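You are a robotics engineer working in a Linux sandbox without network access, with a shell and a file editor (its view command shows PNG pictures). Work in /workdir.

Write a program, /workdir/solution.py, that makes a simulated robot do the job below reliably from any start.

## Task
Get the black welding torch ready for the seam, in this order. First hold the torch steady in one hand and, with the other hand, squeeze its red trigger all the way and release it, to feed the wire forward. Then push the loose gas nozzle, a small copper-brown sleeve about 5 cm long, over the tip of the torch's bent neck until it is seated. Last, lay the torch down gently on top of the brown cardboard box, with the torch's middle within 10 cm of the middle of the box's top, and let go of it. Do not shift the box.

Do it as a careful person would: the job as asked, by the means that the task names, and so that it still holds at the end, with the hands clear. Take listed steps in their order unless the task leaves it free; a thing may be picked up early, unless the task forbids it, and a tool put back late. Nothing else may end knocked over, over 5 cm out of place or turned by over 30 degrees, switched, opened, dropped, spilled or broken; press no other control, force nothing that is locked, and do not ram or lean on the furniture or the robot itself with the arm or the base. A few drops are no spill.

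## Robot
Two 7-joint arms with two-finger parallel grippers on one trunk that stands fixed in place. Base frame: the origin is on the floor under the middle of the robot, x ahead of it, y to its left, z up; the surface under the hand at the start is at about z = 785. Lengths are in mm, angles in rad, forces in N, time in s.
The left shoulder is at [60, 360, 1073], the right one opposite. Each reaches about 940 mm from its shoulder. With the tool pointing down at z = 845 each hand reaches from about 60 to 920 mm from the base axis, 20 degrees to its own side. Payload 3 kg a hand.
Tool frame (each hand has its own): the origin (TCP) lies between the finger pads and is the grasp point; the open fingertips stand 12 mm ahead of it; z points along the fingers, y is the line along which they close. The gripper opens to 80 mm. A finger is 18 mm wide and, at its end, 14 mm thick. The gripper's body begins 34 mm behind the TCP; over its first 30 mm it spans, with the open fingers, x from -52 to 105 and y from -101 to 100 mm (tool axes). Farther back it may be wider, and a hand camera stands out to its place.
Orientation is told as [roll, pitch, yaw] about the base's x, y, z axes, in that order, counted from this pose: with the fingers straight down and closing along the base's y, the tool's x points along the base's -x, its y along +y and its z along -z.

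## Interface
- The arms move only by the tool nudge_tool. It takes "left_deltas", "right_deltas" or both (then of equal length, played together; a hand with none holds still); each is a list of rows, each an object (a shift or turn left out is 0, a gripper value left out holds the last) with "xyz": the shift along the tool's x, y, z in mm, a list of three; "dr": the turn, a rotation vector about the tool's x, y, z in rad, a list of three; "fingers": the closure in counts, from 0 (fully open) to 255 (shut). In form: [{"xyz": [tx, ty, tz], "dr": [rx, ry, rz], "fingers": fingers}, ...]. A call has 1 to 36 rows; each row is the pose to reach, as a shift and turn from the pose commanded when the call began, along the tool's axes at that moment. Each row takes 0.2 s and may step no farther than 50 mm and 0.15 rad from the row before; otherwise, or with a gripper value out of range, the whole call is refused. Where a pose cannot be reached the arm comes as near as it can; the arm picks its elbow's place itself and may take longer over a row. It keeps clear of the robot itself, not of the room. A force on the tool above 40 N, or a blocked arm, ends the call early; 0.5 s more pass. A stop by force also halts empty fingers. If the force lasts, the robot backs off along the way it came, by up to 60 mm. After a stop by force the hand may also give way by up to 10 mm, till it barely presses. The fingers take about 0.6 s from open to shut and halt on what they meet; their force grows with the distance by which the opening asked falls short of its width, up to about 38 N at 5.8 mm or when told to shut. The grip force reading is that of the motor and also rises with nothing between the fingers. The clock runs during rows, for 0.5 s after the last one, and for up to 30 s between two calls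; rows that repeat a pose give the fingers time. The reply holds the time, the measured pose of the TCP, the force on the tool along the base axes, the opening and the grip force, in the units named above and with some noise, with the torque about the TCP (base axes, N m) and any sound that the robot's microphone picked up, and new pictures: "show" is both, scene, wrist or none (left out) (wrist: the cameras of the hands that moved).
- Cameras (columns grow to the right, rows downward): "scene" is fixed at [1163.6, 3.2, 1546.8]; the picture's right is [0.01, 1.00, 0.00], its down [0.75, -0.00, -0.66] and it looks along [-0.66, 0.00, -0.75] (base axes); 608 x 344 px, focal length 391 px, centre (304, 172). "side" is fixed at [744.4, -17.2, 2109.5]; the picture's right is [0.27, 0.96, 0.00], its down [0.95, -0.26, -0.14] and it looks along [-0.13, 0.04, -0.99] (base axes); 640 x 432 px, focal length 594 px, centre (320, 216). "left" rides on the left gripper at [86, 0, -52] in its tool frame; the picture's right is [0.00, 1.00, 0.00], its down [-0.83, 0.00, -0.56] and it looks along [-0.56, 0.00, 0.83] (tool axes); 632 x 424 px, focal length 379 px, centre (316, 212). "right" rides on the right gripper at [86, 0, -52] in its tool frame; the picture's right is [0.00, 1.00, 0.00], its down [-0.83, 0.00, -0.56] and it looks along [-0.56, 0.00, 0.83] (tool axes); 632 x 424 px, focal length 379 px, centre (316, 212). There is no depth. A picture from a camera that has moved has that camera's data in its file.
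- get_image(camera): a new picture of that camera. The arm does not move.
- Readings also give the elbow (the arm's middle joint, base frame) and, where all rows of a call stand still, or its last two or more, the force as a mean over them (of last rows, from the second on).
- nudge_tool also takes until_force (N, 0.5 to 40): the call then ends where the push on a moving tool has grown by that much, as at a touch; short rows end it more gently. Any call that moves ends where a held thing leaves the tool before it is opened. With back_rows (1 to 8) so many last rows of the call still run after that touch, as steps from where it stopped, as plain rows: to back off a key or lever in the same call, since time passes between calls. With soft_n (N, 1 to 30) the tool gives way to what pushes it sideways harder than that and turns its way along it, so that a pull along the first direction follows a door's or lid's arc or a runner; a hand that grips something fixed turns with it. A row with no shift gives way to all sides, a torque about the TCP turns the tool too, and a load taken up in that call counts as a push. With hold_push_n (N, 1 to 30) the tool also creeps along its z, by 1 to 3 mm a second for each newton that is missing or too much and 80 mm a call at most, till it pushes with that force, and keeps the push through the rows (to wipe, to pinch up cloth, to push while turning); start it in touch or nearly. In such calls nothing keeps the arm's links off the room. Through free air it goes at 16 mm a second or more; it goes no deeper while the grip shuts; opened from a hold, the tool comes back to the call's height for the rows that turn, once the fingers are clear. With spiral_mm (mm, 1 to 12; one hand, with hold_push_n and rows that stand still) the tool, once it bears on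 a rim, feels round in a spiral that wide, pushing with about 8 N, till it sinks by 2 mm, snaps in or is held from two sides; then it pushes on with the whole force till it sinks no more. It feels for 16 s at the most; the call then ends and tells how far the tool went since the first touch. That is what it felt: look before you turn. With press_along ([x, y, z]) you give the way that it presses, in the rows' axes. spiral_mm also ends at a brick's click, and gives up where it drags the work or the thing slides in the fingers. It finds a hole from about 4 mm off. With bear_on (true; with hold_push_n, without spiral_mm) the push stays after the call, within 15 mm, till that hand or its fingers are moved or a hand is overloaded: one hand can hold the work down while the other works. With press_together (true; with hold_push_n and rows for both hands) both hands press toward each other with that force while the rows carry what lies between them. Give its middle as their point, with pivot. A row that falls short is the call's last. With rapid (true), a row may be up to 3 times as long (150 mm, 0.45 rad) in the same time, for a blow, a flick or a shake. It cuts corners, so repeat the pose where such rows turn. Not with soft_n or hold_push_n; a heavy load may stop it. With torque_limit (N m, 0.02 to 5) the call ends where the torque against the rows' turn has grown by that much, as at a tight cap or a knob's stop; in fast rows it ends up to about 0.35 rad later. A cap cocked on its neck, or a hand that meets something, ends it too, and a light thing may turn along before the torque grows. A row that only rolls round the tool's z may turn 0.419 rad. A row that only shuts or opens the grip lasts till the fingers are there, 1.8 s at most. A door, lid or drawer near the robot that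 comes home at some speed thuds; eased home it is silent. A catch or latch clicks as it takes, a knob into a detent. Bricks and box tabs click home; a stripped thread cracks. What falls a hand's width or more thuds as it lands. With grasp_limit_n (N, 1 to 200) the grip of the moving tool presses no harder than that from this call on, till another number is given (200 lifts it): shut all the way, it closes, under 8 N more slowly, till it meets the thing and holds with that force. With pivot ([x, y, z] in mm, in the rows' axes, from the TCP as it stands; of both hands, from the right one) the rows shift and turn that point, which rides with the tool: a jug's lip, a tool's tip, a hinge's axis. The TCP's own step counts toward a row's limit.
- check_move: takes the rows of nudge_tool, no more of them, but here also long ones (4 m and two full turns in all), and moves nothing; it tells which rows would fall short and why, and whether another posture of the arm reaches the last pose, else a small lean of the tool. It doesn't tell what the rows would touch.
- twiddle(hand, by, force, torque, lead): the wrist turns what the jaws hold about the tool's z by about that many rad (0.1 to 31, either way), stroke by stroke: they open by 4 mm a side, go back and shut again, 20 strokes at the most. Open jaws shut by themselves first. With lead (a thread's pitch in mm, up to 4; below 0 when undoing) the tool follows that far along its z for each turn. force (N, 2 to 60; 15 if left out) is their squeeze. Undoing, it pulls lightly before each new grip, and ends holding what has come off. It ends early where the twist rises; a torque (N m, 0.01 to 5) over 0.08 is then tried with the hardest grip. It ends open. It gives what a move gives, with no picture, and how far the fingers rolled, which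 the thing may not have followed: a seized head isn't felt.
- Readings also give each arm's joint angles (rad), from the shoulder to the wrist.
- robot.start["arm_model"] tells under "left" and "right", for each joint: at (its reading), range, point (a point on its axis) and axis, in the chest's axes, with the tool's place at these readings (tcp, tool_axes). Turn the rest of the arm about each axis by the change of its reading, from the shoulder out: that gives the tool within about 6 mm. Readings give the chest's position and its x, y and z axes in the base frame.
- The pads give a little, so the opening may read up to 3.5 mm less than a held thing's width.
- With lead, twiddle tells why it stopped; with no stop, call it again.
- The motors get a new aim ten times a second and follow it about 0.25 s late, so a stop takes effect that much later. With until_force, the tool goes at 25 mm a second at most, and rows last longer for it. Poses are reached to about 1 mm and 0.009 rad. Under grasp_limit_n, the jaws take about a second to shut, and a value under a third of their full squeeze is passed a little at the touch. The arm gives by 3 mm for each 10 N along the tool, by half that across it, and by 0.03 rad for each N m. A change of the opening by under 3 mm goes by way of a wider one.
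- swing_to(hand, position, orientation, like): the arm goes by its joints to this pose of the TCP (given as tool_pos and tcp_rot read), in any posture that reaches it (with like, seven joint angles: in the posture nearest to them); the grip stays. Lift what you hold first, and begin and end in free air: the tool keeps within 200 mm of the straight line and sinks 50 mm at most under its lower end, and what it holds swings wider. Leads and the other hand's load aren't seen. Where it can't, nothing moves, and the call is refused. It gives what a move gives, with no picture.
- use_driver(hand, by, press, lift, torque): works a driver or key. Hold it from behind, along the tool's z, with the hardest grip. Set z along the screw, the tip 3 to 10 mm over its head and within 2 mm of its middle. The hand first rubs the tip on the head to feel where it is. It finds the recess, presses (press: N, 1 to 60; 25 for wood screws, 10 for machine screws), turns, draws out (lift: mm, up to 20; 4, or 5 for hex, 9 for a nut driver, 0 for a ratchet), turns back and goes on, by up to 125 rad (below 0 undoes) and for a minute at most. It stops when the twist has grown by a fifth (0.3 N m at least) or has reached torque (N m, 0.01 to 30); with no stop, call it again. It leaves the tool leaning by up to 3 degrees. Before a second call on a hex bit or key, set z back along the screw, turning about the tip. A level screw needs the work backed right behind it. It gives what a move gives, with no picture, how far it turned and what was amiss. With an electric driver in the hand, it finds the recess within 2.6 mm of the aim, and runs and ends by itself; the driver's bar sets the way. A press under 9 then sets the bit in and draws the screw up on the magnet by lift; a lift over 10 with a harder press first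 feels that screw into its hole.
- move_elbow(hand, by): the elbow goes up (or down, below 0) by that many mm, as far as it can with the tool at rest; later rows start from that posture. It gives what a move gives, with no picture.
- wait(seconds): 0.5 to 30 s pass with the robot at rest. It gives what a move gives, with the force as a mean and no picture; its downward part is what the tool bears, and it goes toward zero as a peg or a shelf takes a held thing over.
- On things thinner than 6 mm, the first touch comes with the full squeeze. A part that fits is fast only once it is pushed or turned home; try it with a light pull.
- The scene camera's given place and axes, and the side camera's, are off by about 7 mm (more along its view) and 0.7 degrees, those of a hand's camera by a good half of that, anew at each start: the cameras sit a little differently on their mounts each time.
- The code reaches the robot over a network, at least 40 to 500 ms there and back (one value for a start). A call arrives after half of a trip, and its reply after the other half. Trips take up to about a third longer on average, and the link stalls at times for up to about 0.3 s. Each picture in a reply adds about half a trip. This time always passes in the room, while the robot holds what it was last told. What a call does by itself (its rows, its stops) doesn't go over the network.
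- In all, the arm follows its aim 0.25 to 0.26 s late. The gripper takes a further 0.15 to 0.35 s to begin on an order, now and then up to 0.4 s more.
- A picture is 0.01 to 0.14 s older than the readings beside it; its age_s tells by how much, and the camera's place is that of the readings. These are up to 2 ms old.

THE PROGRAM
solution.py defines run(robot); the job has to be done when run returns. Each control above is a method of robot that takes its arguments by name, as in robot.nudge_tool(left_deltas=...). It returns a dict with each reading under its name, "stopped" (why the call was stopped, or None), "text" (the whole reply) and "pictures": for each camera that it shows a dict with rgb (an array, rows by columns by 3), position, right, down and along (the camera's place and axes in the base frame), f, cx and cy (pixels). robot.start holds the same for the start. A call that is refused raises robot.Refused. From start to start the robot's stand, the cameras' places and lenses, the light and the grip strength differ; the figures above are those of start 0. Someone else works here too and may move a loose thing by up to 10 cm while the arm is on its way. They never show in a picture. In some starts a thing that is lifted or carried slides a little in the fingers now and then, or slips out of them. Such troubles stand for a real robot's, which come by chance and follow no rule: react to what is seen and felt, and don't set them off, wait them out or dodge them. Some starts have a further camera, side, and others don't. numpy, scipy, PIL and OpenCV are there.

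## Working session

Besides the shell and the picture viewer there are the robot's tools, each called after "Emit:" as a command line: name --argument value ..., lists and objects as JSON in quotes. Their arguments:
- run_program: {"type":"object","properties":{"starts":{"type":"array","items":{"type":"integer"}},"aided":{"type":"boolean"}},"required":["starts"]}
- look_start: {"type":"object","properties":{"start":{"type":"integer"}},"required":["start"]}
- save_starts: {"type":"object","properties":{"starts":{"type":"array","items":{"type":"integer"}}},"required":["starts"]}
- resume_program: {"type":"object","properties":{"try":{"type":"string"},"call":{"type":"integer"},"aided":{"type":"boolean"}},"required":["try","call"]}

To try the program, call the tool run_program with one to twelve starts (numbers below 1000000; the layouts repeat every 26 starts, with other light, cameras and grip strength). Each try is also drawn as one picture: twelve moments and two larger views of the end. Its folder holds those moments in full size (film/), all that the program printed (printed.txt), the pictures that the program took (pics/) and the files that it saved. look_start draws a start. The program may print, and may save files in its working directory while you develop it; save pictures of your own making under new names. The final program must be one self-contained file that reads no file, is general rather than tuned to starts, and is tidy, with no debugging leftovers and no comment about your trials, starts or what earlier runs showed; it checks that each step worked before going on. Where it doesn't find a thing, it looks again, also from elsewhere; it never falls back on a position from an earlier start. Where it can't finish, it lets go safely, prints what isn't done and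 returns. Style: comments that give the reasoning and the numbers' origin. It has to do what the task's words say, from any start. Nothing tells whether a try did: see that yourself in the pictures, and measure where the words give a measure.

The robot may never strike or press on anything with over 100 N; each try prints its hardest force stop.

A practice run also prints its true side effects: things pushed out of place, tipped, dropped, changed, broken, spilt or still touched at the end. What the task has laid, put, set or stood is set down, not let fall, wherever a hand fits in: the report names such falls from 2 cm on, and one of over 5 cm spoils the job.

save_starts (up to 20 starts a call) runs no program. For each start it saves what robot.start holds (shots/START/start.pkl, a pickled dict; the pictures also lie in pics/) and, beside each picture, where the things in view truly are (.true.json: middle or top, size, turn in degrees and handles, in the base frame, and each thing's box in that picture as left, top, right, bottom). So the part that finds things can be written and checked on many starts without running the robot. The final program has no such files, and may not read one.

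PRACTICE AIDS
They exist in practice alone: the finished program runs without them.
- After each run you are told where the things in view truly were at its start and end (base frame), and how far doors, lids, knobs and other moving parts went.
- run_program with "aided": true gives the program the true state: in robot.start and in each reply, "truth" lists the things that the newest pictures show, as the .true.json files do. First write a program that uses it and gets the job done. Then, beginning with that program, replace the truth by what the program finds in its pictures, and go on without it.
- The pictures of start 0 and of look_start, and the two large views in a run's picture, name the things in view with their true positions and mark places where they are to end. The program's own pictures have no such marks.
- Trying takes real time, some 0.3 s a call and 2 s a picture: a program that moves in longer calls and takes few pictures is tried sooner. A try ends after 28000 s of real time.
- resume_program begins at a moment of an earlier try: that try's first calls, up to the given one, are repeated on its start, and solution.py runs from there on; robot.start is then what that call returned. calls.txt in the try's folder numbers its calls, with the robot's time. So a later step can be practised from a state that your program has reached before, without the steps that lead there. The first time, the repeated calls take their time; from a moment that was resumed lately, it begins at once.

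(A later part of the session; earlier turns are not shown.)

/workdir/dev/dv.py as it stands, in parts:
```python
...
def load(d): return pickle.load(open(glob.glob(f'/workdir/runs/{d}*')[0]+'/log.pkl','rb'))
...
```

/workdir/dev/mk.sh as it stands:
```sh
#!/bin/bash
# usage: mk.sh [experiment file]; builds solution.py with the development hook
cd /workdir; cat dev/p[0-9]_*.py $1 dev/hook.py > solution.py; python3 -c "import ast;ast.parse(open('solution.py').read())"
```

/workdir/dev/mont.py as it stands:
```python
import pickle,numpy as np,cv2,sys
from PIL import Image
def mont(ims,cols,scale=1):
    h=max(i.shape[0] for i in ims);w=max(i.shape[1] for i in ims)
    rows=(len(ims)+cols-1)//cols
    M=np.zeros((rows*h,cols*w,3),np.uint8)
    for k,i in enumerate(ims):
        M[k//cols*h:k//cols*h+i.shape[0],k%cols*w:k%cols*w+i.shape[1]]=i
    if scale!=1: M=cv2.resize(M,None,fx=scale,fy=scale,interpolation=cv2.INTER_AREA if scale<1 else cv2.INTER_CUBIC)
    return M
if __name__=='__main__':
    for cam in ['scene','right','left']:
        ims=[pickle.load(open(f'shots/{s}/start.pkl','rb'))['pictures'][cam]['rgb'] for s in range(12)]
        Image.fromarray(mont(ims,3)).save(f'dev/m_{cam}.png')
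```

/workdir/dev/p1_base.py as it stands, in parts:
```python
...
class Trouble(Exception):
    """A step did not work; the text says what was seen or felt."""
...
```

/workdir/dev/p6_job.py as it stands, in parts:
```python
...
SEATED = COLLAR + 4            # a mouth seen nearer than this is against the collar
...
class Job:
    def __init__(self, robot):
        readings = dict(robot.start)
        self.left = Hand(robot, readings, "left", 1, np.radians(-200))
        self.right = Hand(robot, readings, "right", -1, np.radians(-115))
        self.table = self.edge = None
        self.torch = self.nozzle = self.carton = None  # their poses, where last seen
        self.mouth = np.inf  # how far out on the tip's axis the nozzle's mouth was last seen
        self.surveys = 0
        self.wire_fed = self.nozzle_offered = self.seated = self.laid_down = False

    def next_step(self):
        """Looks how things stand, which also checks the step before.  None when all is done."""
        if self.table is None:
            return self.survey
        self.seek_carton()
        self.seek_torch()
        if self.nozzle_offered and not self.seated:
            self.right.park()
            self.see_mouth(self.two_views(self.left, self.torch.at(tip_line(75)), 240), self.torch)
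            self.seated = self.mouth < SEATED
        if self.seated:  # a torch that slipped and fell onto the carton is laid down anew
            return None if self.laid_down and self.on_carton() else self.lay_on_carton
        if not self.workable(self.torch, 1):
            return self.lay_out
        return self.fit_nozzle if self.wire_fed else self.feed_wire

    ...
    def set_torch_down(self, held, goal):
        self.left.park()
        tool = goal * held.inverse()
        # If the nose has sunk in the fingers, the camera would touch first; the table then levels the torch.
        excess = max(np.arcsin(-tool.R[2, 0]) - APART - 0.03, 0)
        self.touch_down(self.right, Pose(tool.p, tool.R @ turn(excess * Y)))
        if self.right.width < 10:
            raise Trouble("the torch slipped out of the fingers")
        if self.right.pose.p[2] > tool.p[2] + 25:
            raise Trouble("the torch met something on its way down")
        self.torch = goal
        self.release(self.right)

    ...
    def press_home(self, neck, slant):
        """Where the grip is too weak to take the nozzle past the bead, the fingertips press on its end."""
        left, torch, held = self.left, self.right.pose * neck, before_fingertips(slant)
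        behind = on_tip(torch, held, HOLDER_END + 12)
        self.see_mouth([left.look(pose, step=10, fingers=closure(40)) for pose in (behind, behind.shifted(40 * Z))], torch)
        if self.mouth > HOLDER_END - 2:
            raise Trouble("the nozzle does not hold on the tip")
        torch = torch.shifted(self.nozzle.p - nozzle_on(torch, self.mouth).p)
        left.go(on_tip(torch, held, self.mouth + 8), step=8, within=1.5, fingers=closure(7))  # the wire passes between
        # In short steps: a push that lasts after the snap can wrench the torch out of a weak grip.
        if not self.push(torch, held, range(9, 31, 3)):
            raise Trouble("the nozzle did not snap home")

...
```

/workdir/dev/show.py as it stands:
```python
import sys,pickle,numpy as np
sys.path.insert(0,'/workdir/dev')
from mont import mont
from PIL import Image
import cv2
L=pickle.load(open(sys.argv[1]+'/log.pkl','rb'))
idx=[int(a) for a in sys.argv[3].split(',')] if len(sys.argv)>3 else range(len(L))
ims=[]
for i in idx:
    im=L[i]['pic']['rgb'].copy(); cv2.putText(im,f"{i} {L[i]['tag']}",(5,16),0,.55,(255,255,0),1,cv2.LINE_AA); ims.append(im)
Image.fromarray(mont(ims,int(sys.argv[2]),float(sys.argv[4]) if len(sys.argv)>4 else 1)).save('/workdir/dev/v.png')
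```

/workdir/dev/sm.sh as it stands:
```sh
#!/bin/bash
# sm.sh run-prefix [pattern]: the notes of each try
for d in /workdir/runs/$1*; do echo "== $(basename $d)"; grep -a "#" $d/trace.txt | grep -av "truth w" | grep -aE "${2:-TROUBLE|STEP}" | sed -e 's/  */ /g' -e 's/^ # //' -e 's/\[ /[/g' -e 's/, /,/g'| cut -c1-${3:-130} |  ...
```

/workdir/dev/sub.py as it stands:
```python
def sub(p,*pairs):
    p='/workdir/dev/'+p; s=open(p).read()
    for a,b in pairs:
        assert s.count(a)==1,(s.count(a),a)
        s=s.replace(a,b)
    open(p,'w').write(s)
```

```bash
cd /workdir && sed -n 372,415p dev/p6_job.py; dev/sm.sh 027 "push|entered|on tip|TROUBLE|STEP" 70; dev/sm.sh 025 "push|entered|on tip|TROUBLE" 70
```

```text
            torch = right.pose * held
            say('wire height', torch.at(tip_line(TIP_END + 100))[2] - self.table)
            if torch.at(tip_line(TIP_END + 100))[2] > self.table + 30:
                break
        else:
            raise Trouble("the torch does not stay level in the fingers")
        R = axes(-face(torch) * torch.R[:, 2], torch.R[:, 0]) @ turn(-APART * Y)
        for at in range(-32, -16, 2):  # as far from the trigger's hinge as the other hand allows
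            grasp = Pose(torch.at([at, 6, 3 * face(torch)]), R)  # midway across handle and trigger
            if cdist(grasp.at(HAND_BODY), right.pose.at(HAND_BODY)).min() > 7:
                break
        else:
            raise Trouble("the right hand is too near the trigger")
        clear = grasp.shifted(-70 * R[:, 2] + 20 * torch.R[:, 0])
        left.go(clear, step=25, within=3)
        left.go(grasp, step=6, within=2, until_force=6)
        left.heard = ""
        left.play([{"fingers": SHUT}])
        squeezed = left.width
        left.grip(OPEN)
        say('squeeze', at, left.heard, squeezed)
        left.go(clear, step=20)
        if "click" not in left.heard or not SQUEEZED[0] < squeezed < SQUEEZED[1]:
            raise Trouble(f"the trigger did not click at its stop; the fingers shut to {squeezed} mm")
        self.wire_fed = True
        self.set_torch_down(held, goal)

    # ---- second step: the nozzle

    def carry(self, goal):
        """Takes the nozzle to a place over the goal, as low as the torch and the carton allow.

        Should it slip out, it then has little way to fall and to roll.
        """
        left = self.left
        start, (pose_at, _) = left.pose, left.way(goal)
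        way = [pose_at(share) for share in np.linspace(0, 1, 15)]
        for height in self.table + np.arange(50, 160, 10):
            poses = [Pose(np.append(pose.p[:2], height), pose.R) for pose in way]
            if all(self.room(pose.at(HAND_BODY), (TORCH, self.torch)) > 10 and  # the nozzle reaches 36 mm from the TCP
                   self.room(pose.p[None], (TORCH, self.torch)) > 40 for pose in poses):
                break
        if abs(height - start.p[2]) > 5:
            left.go(poses[0], step=10)
== 027_start10
STEP survey;STEP lay_out;STEP feed_wire;STEP fit_nozzle;TROUBLE induced slip;STEP fit_nozzle;entered 66.12 None;push 24 7.26 21.18 ;on tip 59.99 60.12 score 6.53 0.93;push 9 19.77 44.47 ;push 12 20.54 41.35 ;push 15 20.91 38.68 ;push 18 18.86 34.43 ;push 21 18.84 32.08 ;push 24 18.77 29.15 ;push 27 18.2 25.98 ;push 30 18.99 22.8 snap;on tip 46.28 46.53 score 6.27 0.72;STEP lay_on_carton;STEP None;
== 027_start11
STEP survey;STEP lay_out;STEP feed_wire;STEP fit_nozzle;TROUBLE induced slip;STEP fit_nozzle;entered 64.06 None;push 24 17.86 25.83 snap;on tip 45.73 46.87 score 7.41 0.71;STEP lay_on_carton;STEP None;
== 027_start12
STEP survey;STEP lay_out;STEP feed_wire;TROUBLE induced slip;STEP lay_out;STEP feed_wire;STEP fit_nozzle;TROUBLE stopped in row 18 (left hand): the held thing left the tool; t;STEP fit_nozzle;TROUBLE induced slip;STEP fit_nozzle;TROUBLE stopped in row 1 (left hand): the held thing left the tool; th;STEP fit_nozzle;TROUBLE induced slip;STEP fit_nozzle;entered 65.6 None;push 24 11.65 22.69 ;on tip 59.93 60.18 score 6.53 0.91;push 9 19.81 43.33 ;push 12 20.84 40.86 ;push 15 22.51 40.07 ;push 18 17.53 34.02 ;push 21 17.75 30.86 ;push 24 17.76 28.11 snap;on tip 45.72 46.16 score 6.81 0.89;STEP lay_on_carton;STEP None;
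== 027_start7
STEP survey;STEP lay_out;STEP feed_wire;STEP fit_nozzle;TROUBLE induced slip;STEP fit_nozzle;TROUBLE the nozzle does not sit in the fingers as it was taken;STEP fit_nozzle;entered 66.24 None;push 24 23.3 27.57 snap;on tip 44.97 45.01 score 6.26 0.87;STEP lay_on_carton;STEP None;
== 027_start8
STEP survey;STEP lay_out;STEP feed_wire;STEP fit_nozzle;TROUBLE induced slip;on tip 74.38 74.77 score 7.59 0.55;STEP fit_nozzle;entered 65.58 None;push 24 22.19 28.01 snap;on tip 44.52 45.37 score 6.84 0.89;STEP lay_on_carton;TROUBLE induced slip;STEP lay_on_carton;STEP None;
== 027_start9
STEP survey;STEP lay_out;STEP feed_wire;TROUBLE induced slip;STEP lay_out;STEP feed_wire;STEP fit_nozzle;TROUBLE induced slip;STEP fit_nozzle;TROUBLE stopped in row 13 (left hand): the held thing left the tool; t;STEP fit_nozzle;entered 66.44 None;push 24 13.59 49.91 ;on tip 59.4 59.18 score 6.78 0.91;push 9 19.71 42.49 ;push 12 21.24 40.62 ;push 15 23.41 38.62 ;push 18 24.28 36.21 ;push 21 25.08 34.48 ;push 24 17.3 26.78 ;push 27 17.31 25.38 ;push 30 18.62 24.59 ;TROUBLE the nozzle did not snap home;on tip 46.46 46.72 score 6.83 0.8;STEP lay_on_carton;STEP None;
== 025_start307
entered 65.89 None;push 19.38 27.13 snap;on tip 40.83 40.95 score 5.78 0.87;on tip 45.09 45.22 score 7.3 0.89;
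== 025_start308
entered 65.7 None;push 24.08 28.22 snap;on tip 39.68 39.5 score 6.14 0.78;on tip 44.62 44.74 score 6.65 0.98;
== 025_start309
entered 66.31 None;push 18.02 25.26 ;on tip 54.56 54.47 score 6.52 0.74;push -0.11 16.03 snap;on tip 48.59 49.35 score 1.36 0.25;on tip 44.78 45.13 score 7.53 0.79;
== 025_start310
entered 65.78 None;push 24.07 28.98 snap;on tip 42.19 44.1 score 7.26 0.87;on tip 44.9 45.75 score 6.82 0.89;
== 025_start311
entered 68.36 None;push 29.03 28.48 snap;on tip 44.12 43.95 score 6.39 0.75;on tip 43.66 44.34 score 7.66 0.78;
== 025_start329
entered 65.06 None;push 21.21 27.54 snap;on tip 41.13 41.41 score 6.17 0.86;on tip 45.0 45.3 score 7.58 0.82;
```

```bash
cd /workdir && cat dev/sub.py && cat dev/faults.py | head -70 && python3 - <<'E'
import sys; sys.path.insert(0,'dev')
from sub import sub
sub('dev/p6_job.py',
("self.wire_fed = self.nozzle_offered = self.seated = self.laid_down = False",
 "self.wire_fed = self.nozzle_offered = self.pushed_home = self.seated = self.laid_down = False"),
("            self.seated = self.mouth < SEATED\n",
 "            self.seated = self.pushed_home and self.mouth < SEATED  # pictures can't tell the last 2 mm\n"),
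("""            if self.right.width < 10:
                raise Trouble("the torch slipped out of the fingers")
            if "snap" in left.heard or load > 32:
                break
""","""            self.pushed_home = "snap" in left.heard or load > 32
            if self.right.width < 10:
                raise Trouble("the torch slipped out of the fingers")
            if self.pushed_home:
                break
"""),
("range(9, 31, 3)","range(9, 43, 3)"))
E
grep -n "pushed_home" dev/p6_job.py
```

```text
def sub(p,*pairs):
    p='/workdir/dev/'+p; s=open(p).read()
    for a,b in pairs:
        assert s.count(a)==1,(s.count(a),a)
        s=s.replace(a,b)
    open(p,'w').write(s)


# ==== development only: induced faults
FAULTS = {'7:carry1': [616.4, 171.0, 1091.2, 566.3, -227.9, 1061.4], '8:hang,overbox': [624.6, 207.5, 1079.1, 543.5, -170.6, 1039.2], '9:wait,torch2': [510.5, 127.6, 1029.2, 589.7, -245.0, 1106.6], '10:carry3,grip20': [573.4, 123.7, 1037.3, 561.2, -314.6, 1014.5], '11:bycarton': [555.9, 260.1, 1088.8, 454.6, -281.3, 1015.3], '12:carry2,carry4,torch3': [571.1, 319.4, 1054.8, 557.5, -213.1, 1023.0]}

FAULT = []
def due(name):
    if name in FAULT:
        FAULT.remove(name); say('FAULT', name); return True
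def drop(hand):
    hand.play([{'fingers': closure(hand.width + 25)}] * 2); hand.play([{}] * 5); 
    if hand.pose.p[2] > TABLE + 55: hand.play([{'fingers': SHUT}])
    raise Trouble('induced slip')
_init, _carry, _push, _ctorch, _mtip, _take = Job.__init__, Job.carry, Job.push, Job.carry_torch, Job.measure_tip, Job.take_nozzle
def init(self, robot):
    _init(self, robot)
    here = np.r_[robot.start['left_tool_pos'], robot.start['right_tool_pos']]
    key = min(FAULTS, key=lambda k: np.linalg.norm(FAULTS[k] - here))
    if np.linalg.norm(FAULTS[key] - here) < 5: FAULT.extend(key.split(':')[1].split(','))
    say('faults', FAULT)
    for f in list(FAULT):
        if f.startswith('grip'):
            for h in (self.left, self.right): h.play([{}], grasp_limit_n=float(f[4:]))
N = [0]
def carry(self, goal):
    _carry(self, goal)
    if self.left.taken_at:
        N[0] += 1
        if due('carry%d' % N[0]): drop(self.left)
        if N[0] == 2 and due('bycarton'):
            _carry(self, Pose(self.carton.p + [-128, 60, 0], tool_axes(np.radians(100), 0.7))); self.left.move(self.left.pose.shifted((self.table + 42 - self.left.pose.p[2]) * Z), until_force=5); drop(self.left)
def mtip(self, neck, held):
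    neck, held = _mtip(self, neck, held)
    if due("wait"): drop(self.left)
    if due('hang'):
        torch = self.right.pose * neck
        self.left.go(on_tip(torch, held, TIP_END + 8), step=5, within=1)
        self.left.taken_at, self.nozzle_offered = None, True
        self.left.move(on_tip(torch, held, 73.5), step=2.5, until_force=10); drop(self.left)
    if due('neck'): drop(self.right)
    return neck, held
def push(self, torch, held, depths):
    if due('stuck'):
        _push(self, torch, held, [-2]); drop(self.left)
    return _push(self, torch, held, depths)
M = [0]
def ctorch(self, held, goal):
    out = _ctorch(self, held, goal); M[0] += 1
    if due('torch%d' % M[0]) or goal.p[2] > self.table + 60 and due('overbox'): drop(self.right)
    if goal.p[2] > self.table + 60 and due('beforebox'):
        self.right.go(self.right.pose.shifted(-170 * X)); drop(self.right)
    return out
Job.__init__, Job.carry, Job.push, Job.carry_torch, Job.measure_tip = init, carry, push, ctorch, mtipTraceback (most recent call last):
  File "<stdin>", line 3, in <module>
  File "/workdir/dev/sub.py", line 2, in sub
    p='/workdir/dev/'+p; s=open(p).read()
                           ~~~~^^^
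FileNotFoundError: [Errno 2] No such file or directory: '/workdir/dev/dev/p6_job.py'
```

```bash
cd /workdir && python3 - <<'E'
import sys; sys.path.insert(0,'dev')
from sub import sub
sub('p6_job.py',
("self.wire_fed = self.nozzle_offered = self.seated = self.laid_down = False",
 "self.wire_fed = self.nozzle_offered = self.pushed_home = self.seated = self.laid_down = False"),
("            self.seated = self.mouth < SEATED\n",
 "            self.seated = self.pushed_home and self.mouth < SEATED  # pictures can't tell the last 2 mm\n"),
("""            if self.right.width < 10:
                raise Trouble("the torch slipped out of the fingers")
            if "snap" in left.heard or load > 32:
                break
""","""            self.pushed_home = "snap" in left.heard or load > 32
            if self.right.width < 10:
                raise Trouble("the torch slipped out of the fingers")
            if self.pushed_home:
                break
"""),
("range(9, 31, 3)","range(9, 43, 3)"))
E
grep -n "pushed_home" dev/p6_job.py; cat dev/mkf.py | head -20; python3 dev/mkf.py 9:wait,torch2 13:carry2,grip20 14:stuck,grip20 15:carry1,grip22 16:neck 17:grip19 && dev/mk.sh dev/faults.py
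```

```text
94:        self.wire_fed = self.nozzle_offered = self.pushed_home = self.seated = self.laid_down = False
105:            self.seated = self.pushed_home and self.mouth < SEATED  # pictures can't tell the last 2 mm
557:            self.pushed_home = "snap" in left.heard or load > 32
560:            if self.pushed_home:
# mkf.py start:fault ... -> dev/faults.py (development only)
import sys,pickle
table={}
for a in sys.argv[1:]:
    s,f=a.split(':'); S=pickle.load(open(f'/workdir/shots/{s}/start.pkl','rb'))
    table[f'{s}:{f}']=[*map(float,S['left_tool_pos']),*map(float,S['right_tool_pos'])]
open('/workdir/dev/faults.py','w').write('\n\n# ==== development only: induced faults\nFAULTS = %r\n'%table+'''
FAULT = []
def due(name):
    if name in FAULT:
        FAULT.remove(name); say('FAULT', name); return True
def drop(hand):
    hand.play([{'fingers': closure(hand.width + 25)}] * 2); hand.play([{}] * 5); 
    if hand.pose.p[2] > TABLE + 55: hand.play([{'fingers': SHUT}])
    raise Trouble('induced slip')
_init, _carry, _push, _ctorch, _mtip, _take = Job.__init__, Job.carry, Job.push, Job.carry_torch, Job.measure_tip, Job.take_nozzle
def init(self, robot):
    _init(self, robot)
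    here = np.r_[robot.start['left_tool_pos'], robot.start['right_tool_pos']]
    key = min(FAULTS, key=lambda k: np.linalg.norm(FAULTS[k] - here))
```

Emit:
run_program --starts '[9,13,14,15,16,17]' --aided true

```text
start 9: the program ran to its end; ended at 848 s after 375 calls; force stops 0; side effects: none; picture: runs/028_start9/film.png
truly, at the start (base frame, mm): welding torch middle [581.0, -124.0, 804.0], turned -90.0 degrees; torch trigger middle [602.0, -134.0, 803.0], turned to -0.0 degrees (shut 0.0, open 8.0); wire carton middle [840.0, -60.0, 820.0], turned -90.0 degrees; gas nozzle middle [650.0, 170.0, 811.0], turned -90.0 degrees; angle bracket middle [837.0, -250.0, 804.0], turned -90.0 degrees; butt joint plate middle [814.0, 190.0, 787.0], turned -90.0 degrees; fillet base plate middle [820.0, -250.0, 787.0], turned -90.0 degrees; butt joint plate middle [866.0, 190.0, 787.0], turned -90.0 degrees
truly, at the end (base frame, mm): welding torch middle [783.0, -40.0, 865.0], turned -133.0 degrees; torch trigger middle [790.0, -61.0, 867.0], turned to -0.0 degrees (shut 0.0, open 8.0); wire carton middle [840.0, -60.0, 820.0], turned -90.0 degrees; torch cable middle [554.0, -640.0, 776.0]; gas nozzle middle [776.0, 127.0, 860.0], turned 34.0 degrees; fillet base plate middle [820.0, -250.0, 787.0], turned -90.0 degrees; angle bracket middle [837.0, -250.0, 804.0], turned -90.0 degrees; box section offcut middle [880.0, 392.0, 812.0], turned 0.0 degrees; butt joint plate middle [814.0, 190.0, 787.0], turned -90.0 degrees
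truly, parts that move: torch trigger turns from 0 (shut) to 8 (open) degrees: -0 at the start, -0 to 8 on the way, -0 at the end; near clamp arm turns from 0 (shut) to 85 (open) degrees: 1.3 at the start, 1.3 to 1.3 on the way, 1.3 at the end
Trying again: induced slip
Trying again: stopped in row 13 (left hand): the held thing left the tool; the commanded pose is now the measured one
Trying again: stopped in row 1 (left hand): the held thing left the tool; the commanded pose is now the measured one
Trying again: induced slip
Trying again: stopped in row 2 (left hand): the held thing left the tool; the commanded pose is now the measured one
The wire is fed, the nozzle is seated and the torch lies on the box.

start 13: the program ran to its end; ended at 725 s after 291 calls; force stops 0; side effects: none; picture: runs/028_start13/film.png
truly, at the start (base frame, mm): welding torch middle [582.0, -124.0, 804.0], turned -90.0 degrees; torch trigger middle [602.0, -134.0, 803.0], turned to -0.0 degrees (shut 0.0, open 8.0); wire carton middle [840.0, -60.0, 820.0], turned -90.0 degrees; gas nozzle middle [650.0, 170.0, 811.0], turned -90.0 degrees; butt joint plate middle [814.0, 190.0, 787.0], turned -90.0 degrees; butt joint plate middle [866.0, 190.0, 787.0], turned -90.0 degrees; fillet base plate middle [820.0, -250.0, 787.0], turned -90.0 degrees; angle bracket middle [837.0, -250.0, 804.0], turned -90.0 degrees; box section offcut middle [880.0, 392.0, 812.0], turned 0.0 degrees
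truly, at the end (base frame, mm): welding torch middle [788.0, -42.0, 865.0], turned -133.0 degrees; torch trigger middle [795.0, -63.0, 867.0], turned to -0.0 degrees (shut 0.0, open 8.0); wire carton middle [840.0, -60.0, 820.0], turned -90.0 degrees; torch cable middle [556.0, -640.0, 777.0]; box section offcut middle [880.0, 392.0, 812.0], turned 0.0 degrees; gas nozzle middle [781.0, 125.0, 860.0], turned 42.0 degrees; fillet base plate middle [820.0, -250.0, 787.0], turned -90.0 degrees; angle bracket middle [837.0, -250.0, 804.0], turned -90.0 degrees; butt joint plate middle [814.0, 190.0, 787.0], turned -90.0 degrees
truly, parts that move: torch trigger turns from 0 (shut) to 8 (open) degrees: -0 at the start, -0 to 8 on the way, -0 at the end; near clamp arm turns from 0 (shut) to 85 (open) degrees: 1.3 at the start, 1.3 to 1.3 on the way, 1.3 at the end; near clamp handle turns from 0 (shut) to 60 (open) degrees: -0 at the start, -0 to -0 on the way, -0 at the end
Trying again: induced slip
Trying again: the nozzle does not sit in the fingers as it was taken
The wire is fed, the nozzle is seated and the torch lies on the box.

start 14: the program ran to its end; ended at 549 s after 230 calls; force stops 0; side effects: none; picture: runs/028_start14/film.png
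truly, at the start (base frame, mm): welding torch middle [532.0, -174.0, 804.0], turned -90.0 degrees; torch trigger middle [552.0, -184.0, 803.0], turned to -0.0 degrees (shut 0.0, open 8.0); wire carton middle [790.0, -110.0, 820.0], turned -90.0 degrees; gas nozzle middle [600.0, 120.0, 811.0], turned -90.0 degrees; angle bracket middle [787.0, -300.0, 804.0], turned -90.0 degrees; fillet base plate middle [770.0, -300.0, 787.0], turned -90.0 degrees; butt joint plate middle [764.0, 140.0, 787.0], turned -90.0 degrees; butt joint plate middle [816.0, 140.0, 787.0], turned -90.0 degrees; near frame rail middle [946.0, -258.0, 869.0], turned -90.0 degrees
truly, at the end (base frame, mm): welding torch middle [734.0, -87.0, 865.0], turned -135.0 degrees; torch trigger middle [741.0, -108.0, 867.0], turned to -0.0 degrees (shut 0.0, open 8.0); wire carton middle [790.0, -110.0, 820.0], turned -90.0 degrees; angle bracket middle [787.0, -300.0, 804.0], turned -90.0 degrees; fillet base plate middle [770.0, -300.0, 787.0], turned -90.0 degrees; box section offcut middle [830.0, 342.0, 812.0], turned 0.0 degrees; torch cable middle [503.0, -690.0, 776.0]; gas nozzle middle [730.0, 81.0, 859.0], turned 53.0 degrees; butt joint plate middle [764.0, 140.0, 787.0], turned -90.0 degrees
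truly, parts that move: torch trigger turns from 0 (shut) to 8 (open) degrees: -0 at the start, -0 to 8 on the way, -0 at the end; near clamp handle turns from 0 (shut) to 60 (open) degrees: -0 at the start, -0 to -0 on the way, -0 at the end
Trying again: induced slip
The wire is fed, the nozzle is seated and the torch lies on the box.

start 15: the program ran to its end; ended at 505 s after 225 calls; force stops 0; side effects: none; picture: runs/028_start15/film.png
truly, at the start (base frame, mm): welding torch middle [532.0, -124.0, 804.0], turned -90.0 degrees; torch trigger middle [552.0, -134.0, 803.0], turned to -0.0 degrees (shut 0.0, open 8.0); wire carton middle [790.0, -60.0, 820.0], turned -90.0 degrees; gas nozzle middle [600.0, 170.0, 811.0], turned -90.0 degrees; butt joint plate middle [764.0, 190.0, 787.0], turned -90.0 degrees; butt joint plate middle [816.0, 190.0, 787.0], turned -90.0 degrees; angle bracket middle [787.0, -250.0, 804.0], turned -90.0 degrees; fillet base plate middle [770.0, -250.0, 787.0], turned -90.0 degrees; box section offcut middle [830.0, 392.0, 812.0], turned 0.0 degrees
truly, at the end (base frame, mm): welding torch middle [734.0, -40.0, 865.0], turned -133.0 degrees; torch trigger middle [742.0, -61.0, 867.0], turned to -0.0 degrees (shut 0.0, open 8.0); wire carton middle [790.0, -60.0, 820.0], turned -90.0 degrees; torch cable middle [505.0, -640.0, 777.0]; box section offcut middle [830.0, 392.0, 812.0], turned 0.0 degrees; angle bracket middle [787.0, -250.0, 804.0], turned -90.0 degrees; fillet base plate middle [770.0, -250.0, 787.0], turned -90.0 degrees; gas nozzle middle [726.0, 128.0, 861.0], turned 54.0 degrees; butt joint plate middle [764.0, 190.0, 787.0], turned -90.0 degrees; butt joint plate middle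 [816.0, 190.0, 787.0], turned -90.0 degrees
truly, parts that move: torch trigger turns from 0 (shut) to 8 (open) degrees: -0 at the start, -0 to 8 on the way, -0 at the end; near clamp handle turns from 0 (shut) to 60 (open) degrees: -0 at the start, -0 to -0 on the way, -0 at the end
Trying again: induced slip
The wire is fed, the nozzle is seated and the torch lies on the box.

start 16: the program ran to its end; ended at 716 s after 289 calls; force stops 0; side effects: none; picture: runs/028_start16/film.png
truly, at the start (base frame, mm): welding torch middle [532.0, -74.0, 804.0], turned -90.0 degrees; torch trigger middle [552.0, -84.0, 803.0], turned to -0.0 degrees (shut 0.0, open 8.0); wire carton middle [790.0, -10.0, 820.0], turned -90.0 degrees; angle bracket middle [787.0, -200.0, 804.0], turned -90.0 degrees; fillet base plate middle [770.0, -200.0, 787.0], turned -90.0 degrees; gas nozzle middle [600.0, 220.0, 811.0], turned -90.0 degrees; near frame rail middle [945.0, -158.0, 869.0], turned -90.0 degrees; butt joint plate middle [764.0, 240.0, 787.0], turned -90.0 degrees; near clamp arm middle [969.0, -431.0, 900.0], turned to 1.3 degrees (shut 0.0, open 85.0); near clamp handle middle [1001.0, -431.0, 950.0], turned to -0.0 degrees (shut 0.0, open 60.0); butt joint plate middle [816.0, 240.0, 787.0], turned -90.0 degrees
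truly, at the end (base frame, mm): welding torch middle [734.0, 12.0, 865.0], turned -134.0 degrees; torch trigger middle [741.0, -9.0, 867.0], turned to -0.0 degrees (shut 0.0, open 8.0); wire carton middle [790.0, -10.0, 820.0], turned -90.0 degrees; torch cable middle [504.0, -590.0, 777.0]; gas nozzle middle [728.0, 179.0, 859.0], turned 99.0 degrees; box section offcut middle [830.0, 442.0, 812.0], turned 0.0 degrees; butt joint plate middle [764.0, 240.0, 787.0], turned -90.0 degrees; angle bracket middle [787.0, -200.0, 804.0], turned -90.0 degrees; fillet base plate middle [770.0, -200.0, 787.0], turned -90.0 degrees; butt joint plate middle [816.0, 240.0, 787.0], turned -90.0 degrees
truly, parts that move: torch trigger turns from 0 (shut) to 8 (open) degrees: -0 at the start, -0 to 8 on the way, -0 at the end; near clamp arm turns from 0 (shut) to 85 (open) degrees: 1.3 at the start, 1.3 to 1.3 on the way, 1.3 at the end; near clamp handle turns from 0 (shut) to 60 (open) degrees: -0 at the start, -0 to -0 on the way, -0 at the end
Trying again: stopped in row 1 (left hand): the held thing left the tool; the commanded pose is now the measured one
Trying again: induced slip
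Trying again: stopped in row 1 (left hand): the held thing left the tool; the commanded pose is now the measured one
The wire is fed, the nozzle is seated and the torch lies on the box.

start 17: the program ran to its end; ended at 599 s after 268 calls; force stops 0; side effects: none; picture: runs/028_start17/film.png
truly, at the start (base frame, mm): welding torch middle [581.0, -124.0, 804.0], turned -90.0 degrees; torch trigger middle [602.0, -134.0, 803.0], turned to -0.0 degrees (shut 0.0, open 8.0); wire carton middle [840.0, -60.0, 820.0], turned -90.0 degrees; gas nozzle middle [650.0, 170.0, 811.0], turned -90.0 degrees; angle bracket middle [837.0, -250.0, 804.0], turned -90.0 degrees; fillet base plate middle [820.0, -250.0, 787.0], turned -90.0 degrees; butt joint plate middle [814.0, 190.0, 787.0], turned -90.0 degrees; butt joint plate middle [866.0, 190.0, 787.0], turned -90.0 degrees
truly, at the end (base frame, mm): welding torch middle [785.0, -39.0, 865.0], turned -134.0 degrees; torch trigger middle [792.0, -60.0, 867.0], turned to -0.0 degrees (shut 0.0, open 8.0); wire carton middle [840.0, -60.0, 820.0], turned -90.0 degrees; torch cable middle [554.0, -640.0, 776.0]; gas nozzle middle [779.0, 129.0, 859.0], turned 44.0 degrees; fillet base plate middle [820.0, -250.0, 787.0], turned -90.0 degrees; box section offcut middle [880.0, 392.0, 812.0], turned 0.0 degrees; angle bracket middle [837.0, -250.0, 804.0], turned -90.0 degrees; butt joint plate middle [814.0, 190.0, 787.0], turned -90.0 degrees
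truly, parts that move: torch trigger turns from 0 (shut) to 8 (open) degrees: -0 at the start, -0 to 8 on the way, -0 at the end; near clamp handle turns from 0 (shut) to 60 (open) degrees: -0 at the start, -0 to -0 on the way, -0 at the end
Trying again: the nozzle did not snap home
The wire is fed, the nozzle is seated and the torch lies on the box.
```

```bash
cd /workdir && dev/sm.sh 028 "push|entered|on tip|TROUBLE|FAULT" 60
```

```text
== 028_start13
FAULT carry2;TROUBLE induced slip;TROUBLE the nozzle does not sit in the fingers as it was tak;entered 66.41 None;push 24 11.83 23.62 ;on tip 59.64 59.37 score 7.24 0.59;push 9 19.66 42.81 ;push 12 18.76 38.94 ;push 15 18.16 35.52 ;push 18 18.23 33.06 ;push 21 18.04 30.37 ;push 24 19.4 27.16 snap;on tip 46.18 45.86 score 6.66 0.75;
== 028_start14
entered 65.77 None;FAULT stuck;push -2 16.7 50.91 ;TROUBLE induced slip;on tip 61.33 62.07 score 6.8 0.7;on tip 63.8 62.99 score 6.35 0.8;push 9 22.35 45.9 ;push 12 19.74 40.93 ;push 15 19.64 38.42 ;push 18 18.69 33.58 snap;on tip 45.47 46.42 score 7.12 0.95;
== 028_start15
FAULT carry1;TROUBLE induced slip;entered 65.51 None;push 24 16.59 25.15 ;on tip 57.23 57.35 score 7.46 1.0;push 9 18.03 41.57 ;push 12 18.01 38.81 ;push 15 17.91 35.89 ;push 18 18.27 32.57 snap;on tip 45.32 45.92 score 7.33 0.95;
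== 028_start16
TROUBLE stopped in row 1 (left hand): the held thing left th;FAULT neck;TROUBLE induced slip;TROUBLE stopped in row 1 (left hand): the held thing left th;entered 66.81 None;push 24 22.43 26.54 snap;on tip 45.31 45.87 score 7.35 0.89;
== 028_start17
entered 66.56 None;push 24 17.96 27.0 ;on tip 46.2 47.36 score 5.89 0.63;push 9 0.22 34.76 ;push 12 0.19 32.48 ;push 15 0.72 29.13 ;push 18 0.56 26.16 ;push 21 0.37 23.62 ;push 24 0.06 19.44 ;push 27 0.67 17.33 ;push 30 -0.12 13.19 ;push 33 2.24 11.45 ;push 36 5.29 9.21 ;push 39 7.49 8.02 ;push 42 10.69 5.62 ;TROUBLE the nozzle did not snap home;on tip 46.6 46.97 score 6.6 0.85;on tip 43.65 45.45 score 5.83 0.84;push 9 11.72 40.35 ;push 12 13.86 38.22 ;push 15 15.62 36.7 ;push 18 17.62 34.44 snap;on tip 46.02 46.11 score 6.75 0.85;
== 028_start9
FAULT torch2;TROUBLE induced slip;TROUBLE stopped in row 13 (left hand): the held thing left t;TROUBLE stopped in row 1 (left hand): the held thing left th;FAULT wait;TROUBLE induced slip;TROUBLE stopped in row 2 (left hand): the held thing left th;entered 65.83 None;push 24 18.04 26.06 snap;on tip 45.46 45.39 score 7.34 0.86;
```

```bash
cd /workdir && grep -an "" runs/028_start17/trace.txt | sed -n '/entered/,/did not snap/p' | cut -c1-175 | head -70; python3 - <<'E'
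import pickle
L=pickle.load(open('/workdir/runs/028_start17/log.pkl','rb'))
print([(i,l['tag']) for i,l in enumerate(L) if i>24])
E
```

```text
173:  # entered 66.56 None
174:127 302.4 l push<push              n21 [605.3  68.3 829.4] [ -1  58 132] F [-11.1, 13.7, 0.4] T [0.0, 0.0, -0.04] w 17.9 18.1    
175:128 303.9 l force<push             n4  [605.3  68.3 829.4] [ -1  58 132] F [-10.8, 14.6, 0.4] T [-0.03, -0.03, -0.03] w 17.9 18.6    
176:  # push 24 17.96 27.0 
177:129 305.8 l push<push              n6  [599.7  73.6 830.3] [ -1  59 132] F [-3.0, 4.6, -2.0] T [0.06, 0.05, 0.04] w 17.9 18.3    
178:130 307.2 l grip<slide_on          n2  [600.5  71.4 831.3] [  0  59 132] F [-0.8, -0.6, 0.1] T [-0.03, 0.02, -0.02] w 30.4 0.0    
179:131 310.1 l press_home<fit_nozzle  n11 [543.4 135.8 830.7] [ -1  59 132] F [-0.7, 0.5, 0.0] T [-0.01, -0.02, -0.01] w 40.3 0.1    
180:132 311.3 l press_home<fit_nozzle  n2  [543.3 135.6 830.7] [ -1  59 132] F [-0.3, 0.6, -0.4] T [0.0, -0.03, 0.03] w 40.3 0.1 pic   
181:133 313.4 l press_home<fit_nozzle  n6  [544.  133.3 869.3] [  0  59 132] F [-0.5, -0.1, -0.4] T [-0.01, -0.01, -0.01] w 40.3 0.1    
182:134 314.4 l press_home<fit_nozzle  n2  [543.9 133.1 869.2] [  0  59 132] F [0.7, 0.0, -0.2] T [0.0, 0.01, 0.0] w 40.3 0.2 pic   
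183:  # on tip 46.2 47.36 score 5.89 0.63
184:135 317.1 l press_home<fit_nozzle  n9  [562.3 113.3 821.3] [  0  59 132] F [-0.6, -0.7, 0.3] T [0.0, -0.02, 0.0] w 8.1 0.0    
185:136 318.2 l press_home<fit_nozzle  n2  [563.  113.  821.2] [  0  59 133] F [-0.4, 0.8, 0.0] T [0.02, 0.03, -0.03] w 8.1 0.1    
186:137 321.6 l push<push              n11 [577.1  97.6 820.8] [  0  59 133] F [-0.1, -0.6, -0.1] T [0.03, 0.0, -0.01] w 5.7 0.0    
187:138 323.1 l force<push             n4  [577.   97.8 820.8] [  0  59 133] F [0.5, -0.3, -0.2] T [-0.01, 0.01, -0.01] w 5.7 0.0    
188:  # push 9 0.22 34.76 
189:139 324.6 l push<push              n4  [578.5  96.  820.4] [  0  59 133] F [-0.2, 0.8, -0.3] T [-0.04, 0.01, 0.0] w 5.7 0.4    
190:140 326.1 l force<push             n4  [578.5  96.1 820.5] [  0  59 133] F [-0.1, 0.6, -1.5] T [-0.03, 0.0, -0.01] w 5.7 0.2    
191:  # push 12 0.19 32.48 
192:141 327.5 l push<push              n4  [580.2  93.2 820.8] [  0  59 133] F [0.1, 0.0, 0.5] T [-0.02, -0.02, 0.03] w 5.7 0.2    
193:142 329.1 l force<push             n4  [580.3  93.2 820.9] [  0  59 133] F [-0.2, -1.1, -1.1] T [-0.01, -0.01, 0.03] w 5.7 0.3    
194:  # push 15 0.72 29.13 
195:143 330.6 l push<push              n4  [582.4  91.1 820.6] [  0  59 133] F [-0.6, 0.6, -0.8] T [-0.01, -0.03, -0.03] w 5.7 0.2    
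196:144 332.1 l force<push             n4  [582.4  91.1 820.6] [  0  59 133] F [-0.7, 0.2, -0.4] T [0.01, -0.01, 0.01] w 5.7 0.1    
197:  # push 18 0.56 26.16 
198:145 333.6 l push<push              n4  [584.2  89.3 820.4] [  0  59 133] F [-1.4, 0.6, 0.0] T [-0.01, -0.03, 0.0] w 5.7 0.6    
199:146 335.1 l force<push             n4  [584.2  89.3 820.4] [  0  59 133] F [0.0, 0.4, 0.1] T [-0.01, 0.0, 0.02] w 5.7 0.2    
200:  # push 21 0.37 23.62 
201:147 336.5 l push<push              n4  [587.1  86.3 820.1] [  0  59 133] F [-0.1, 0.5, -1.4] T [-0.02, 0.0, 0.0] w 5.7 0.1    
202:148 338.1 l force<push             n4  [587.1  86.3 820. ] [  0  59 133] F [-0.1, -0.1, -0.3] T [-0.02, -0.01, 0.0] w 5.7 0.1    
203:  # push 24 0.06 19.44 
204:149 339.6 l push<push              n4  [588.6  84.8 820.4] [  0  59 133] F [-1.6, 0.5, -1.5] T [0.0, -0.04, -0.01] w 5.7 0.2    
205:150 341.1 l force<push             n4  [588.6  84.8 820.4] [  0  59 133] F [-0.4, 0.3, -1.8] T [0.0, 0.0, 0.0] w 5.7 0.6    
206:  # push 27 0.67 17.33 
207:151 342.5 l push<push              n4  [591.   81.4 819.4] [  0  59 133] F [0.5, 0.0, 0.0] T [-0.01, 0.02, 0.0] w 5.4 0.0    
208:152 344.0 l force<push             n4  [591.1  81.5 819.5] [  0  59 133] F [-0.5, 0.4, -0.6] T [-0.01, 0.01, 0.01] w 5.4 0.1    
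209:  # push 30 -0.12 13.19 
210:153 345.5 l push<push              n4  [592.3  80.4 820.2] [  0  59 133] F [-1.7, 1.5, -1.8] T [-0.07, -0.06, 0.0] w 5.6 0.4    
211:154 347.0 l force<push             n4  [592.4  80.3 820.3] [  0  59 133] F [-1.5, 0.0, -0.8] T [-0.04, -0.04, 0.01] w 5.6 0.3    
212:  # push 33 2.24 11.45 
213:155 348.4 l push<push              n4  [594.3  79.  820.2] [  0  59 133] F [-4.2, 3.8, -0.6] T [-0.08, -0.07, -0.01] w 5.6 0.2    
214:156 349.9 l force<push             n4  [594.3  79.  820.2] [  0  59 133] F [-3.9, 3.4, -0.4] T [-0.13, -0.07, 0.01] w 5.6 0.4    
215:  # push 36 5.29 9.21 
216:157 351.4 l push<push              n4  [595.4  78.4 820. ] [  0  59 133] F [-6.0, 5.7, -0.7] T [-0.13, -0.12, 0.01] w 5.7 0.7    
217:158 352.9 l force<push             n4  [595.4  78.4 820. ] [  0  59 133] F [-5.8, 5.6, -0.1] T [-0.1, -0.12, -0.03] w 5.7 0.2    
218:  # push 39 7.49 8.02 
219:159 354.4 l push<push              n4  [597.1  76.7 820.1] [  0  59 133] F [-7.5, 8.2, -0.5] T [-0.17, -0.16, 0.0] w 5.7 0.3    
220:160 355.9 l force<push             n4  [597.1  76.7 820.1] [  0  59 133] F [-7.6, 7.3, -0.4] T [-0.18, -0.19, -0.04] w 5.7 0.5    
221:  # push 42 10.69 5.62 
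222:161 357.6 l push<push              n5  [592.8  80.4 820.5] [  0  59 133] F [-2.1, 1.9, -0.6] T [0.0, -0.01, 0.04] w 5.7 0.7    
223:  # TROUBLE the nozzle did not snap home
[(25, '88 two_views<seek'), (26, '90 two_views<seek'), (27, '92 two_views<seek'), (28, '95 two_views<seek'), (29, '97 two_views<seek'), (30, '100 take_nozzle<fetch_nozzle'), (31, '109 take_torch<fit_nozzle'), (32, '116 measure_tip<mtip'), (33, '118 measure_tip<mtip'), (34, '121 measure_tip<mtip'), (35, '123 measure_tip<mtip'), (36, '132 press_home<fit_nozzle'), (37, '134 press_home<fit_nozzle'), (38, '175 two_views<seek'), (39, '177 two_views<seek'), (40, '179 two_views<seek'), (41, '181 two_views<seek'), (42, '184 two_views<next_step'), (43, '186 two_views<next_step'), (44, '192 take_torch<fit_nozzle'), (45, '198 press_home<fit_nozzle'), (46, '200 press_home<fit_nozzle'), (47, '224 two_views<seek'), (48, '226 two_views<seek'), (49, '228 two_views<seek'), (50, '230 two_views<seek'), (51, '233 two_views<next_step'), (52, '235 two_views<next_step'), (53, '238 take_torch<lay_on_carton'), (54, '246 measure_held_torch<carry_torch'), (55, '248 measure_held_torch<carry_torch'), (56, '257 two_views<seek'), (57, '259 two_views<seek'), (58, '261 two_views<seek'), (59, '263 two_views<seek')]
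```

```bash
cd /workdir && python3 dev/show.py runs/028_start17 3 35,36,37,45,46 0.8; grep -a "" runs/028_start17/trace.txt | sed -n '150,173p' | cut -c1-170
```

```text
112 271.4 r take<take_torch        n7  [634.9 -16.6 802.8] [-8  2 83] F [0.3, -1.1, -0.2] T [-0.01, -0.01, 0.03] w 29.9 0.1    
113 273.3 r grip<take              n2  [634.8 -16.2 802.8] [-8  2 83] F [0.6, 0.8, 0.0] T [-0.17, 0.01, -0.04] w 13.4 19.1    
114 275.3 r measure_tip<mtip       n6  [636.2 -16.3 824.6] [-8 -4 83] F [-1.6, 0.1, -3.3] T [-0.07, 0.04, 0.01] w 13.4 19.7    
115 276.4 l measure_tip<mtip       n2  [563.5 181.9 838.3] [  0  57 133] F [-0.2, -0.1, -0.8] T [-0.02, -0.02, -0.01] w 17.6 17.1    
116 277.4 l measure_tip<mtip       n2  [563.4 181.8 838.3] [  0  57 133] F [-1.1, -0.2, -0.5] T [0.01, 0.0, 0.03] w 17.6 17.0 pic   
  #       truth w [-0.06, -0.05, 1.0] pivot [607.0, -90.0, 815.0] now -0.0
117 279.4 l measure_tip<mtip       n6  [526.8 149.1 833.8] [  0  57 133] F [0.4, 0.5, 0.4] T [0.01, -0.01, -0.01] w 17.6 18.0    
118 280.5 l measure_tip<mtip       n2  [526.9 149.2 833.7] [  0  57 133] F [0.5, 0.6, 0.1] T [-0.01, -0.04, 0.02] w 17.6 17.7 pic   
  #       truth w [-0.06, -0.05, 1.0] pivot [607.0, -90.0, 816.0] now -0.0
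  # held nozzle [0.02 0.22 0.19] [-0.2  0.  -0. ] 0.93 17.6
  # tip [ 4.46 -1.36 -6.24] [-3.1  0.9 -0.6] 0.76 [545.15 133.15 822.21]
119 282.6 r measure_tip<mtip       n4  [636.  -17.2 831.2] [-8 -5 83] F [-0.8, 0.0, -3.5] T [-0.04, 0.04, -0.04] w 13.4 19.6    
120 284.7 l measure_tip<mtip       n6  [569.4 180.  835.7] [  0  60 132] F [-0.3, -0.6, -0.4] T [0.0, 0.01, 0.02] w 17.6 17.7    
121 285.9 l measure_tip<mtip       n2  [569.3 179.9 835.8] [  0  60 132] F [-1.2, 0.6, 0.1] T [-0.01, -0.03, 0.0] w 17.6 17.2 pic   
  #       truth w [-0.06, -0.07, 1.0] pivot [607.0, -90.0, 821.0] now -0.0
122 287.8 l measure_tip<mtip       n6  [532.2 147.2 832.6] [  0  60 133] F [0.4, 0.0, -0.3] T [0.04, 0.01, 0.02] w 17.6 16.8    
123 288.9 l measure_tip<mtip       n2  [532.2 147.3 832.5] [  1  60 133] F [1.7, 0.5, -0.4] T [-0.01, -0.05, -0.01] w 17.6 17.1 pic   
  #       truth w [-0.05, -0.06, 1.0] pivot [607.0, -90.0, 821.0] now -0.0
  # held nozzle [-0.13 -0.17 -0.18] [ 0.1 -0.1 -0. ] 1.0 17.6
  # tip [-0.62 -0.08 -0.32] [1.1 0.3 0. ] 0.77 [544.61 132.42 832.29]
124 291.8 l slide_on<fit_nozzle    n8  [550.3 125.7 831.1] [  1  59 133] F [0.5, 0.3, -0.2] T [0.02, 0.02, 0.0] w 17.6 17.5    
125 292.9 l slide_on<fit_nozzle    n2  [551.1 125.4 832.1] [  0  59 132] F [0.4, 0.2, -0.9] T [-0.01, 0.04, 0.0] w 17.6 17.5    
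126 297.5 l slide_on<fit_nozzle    n19 [578.   96.9 831.6] [ -1  59 132] F [-4.6, 4.3, -0.9] T [-0.01, -0.03, -0.07] w 17.6 17.3    
  # entered 66.56 None
```

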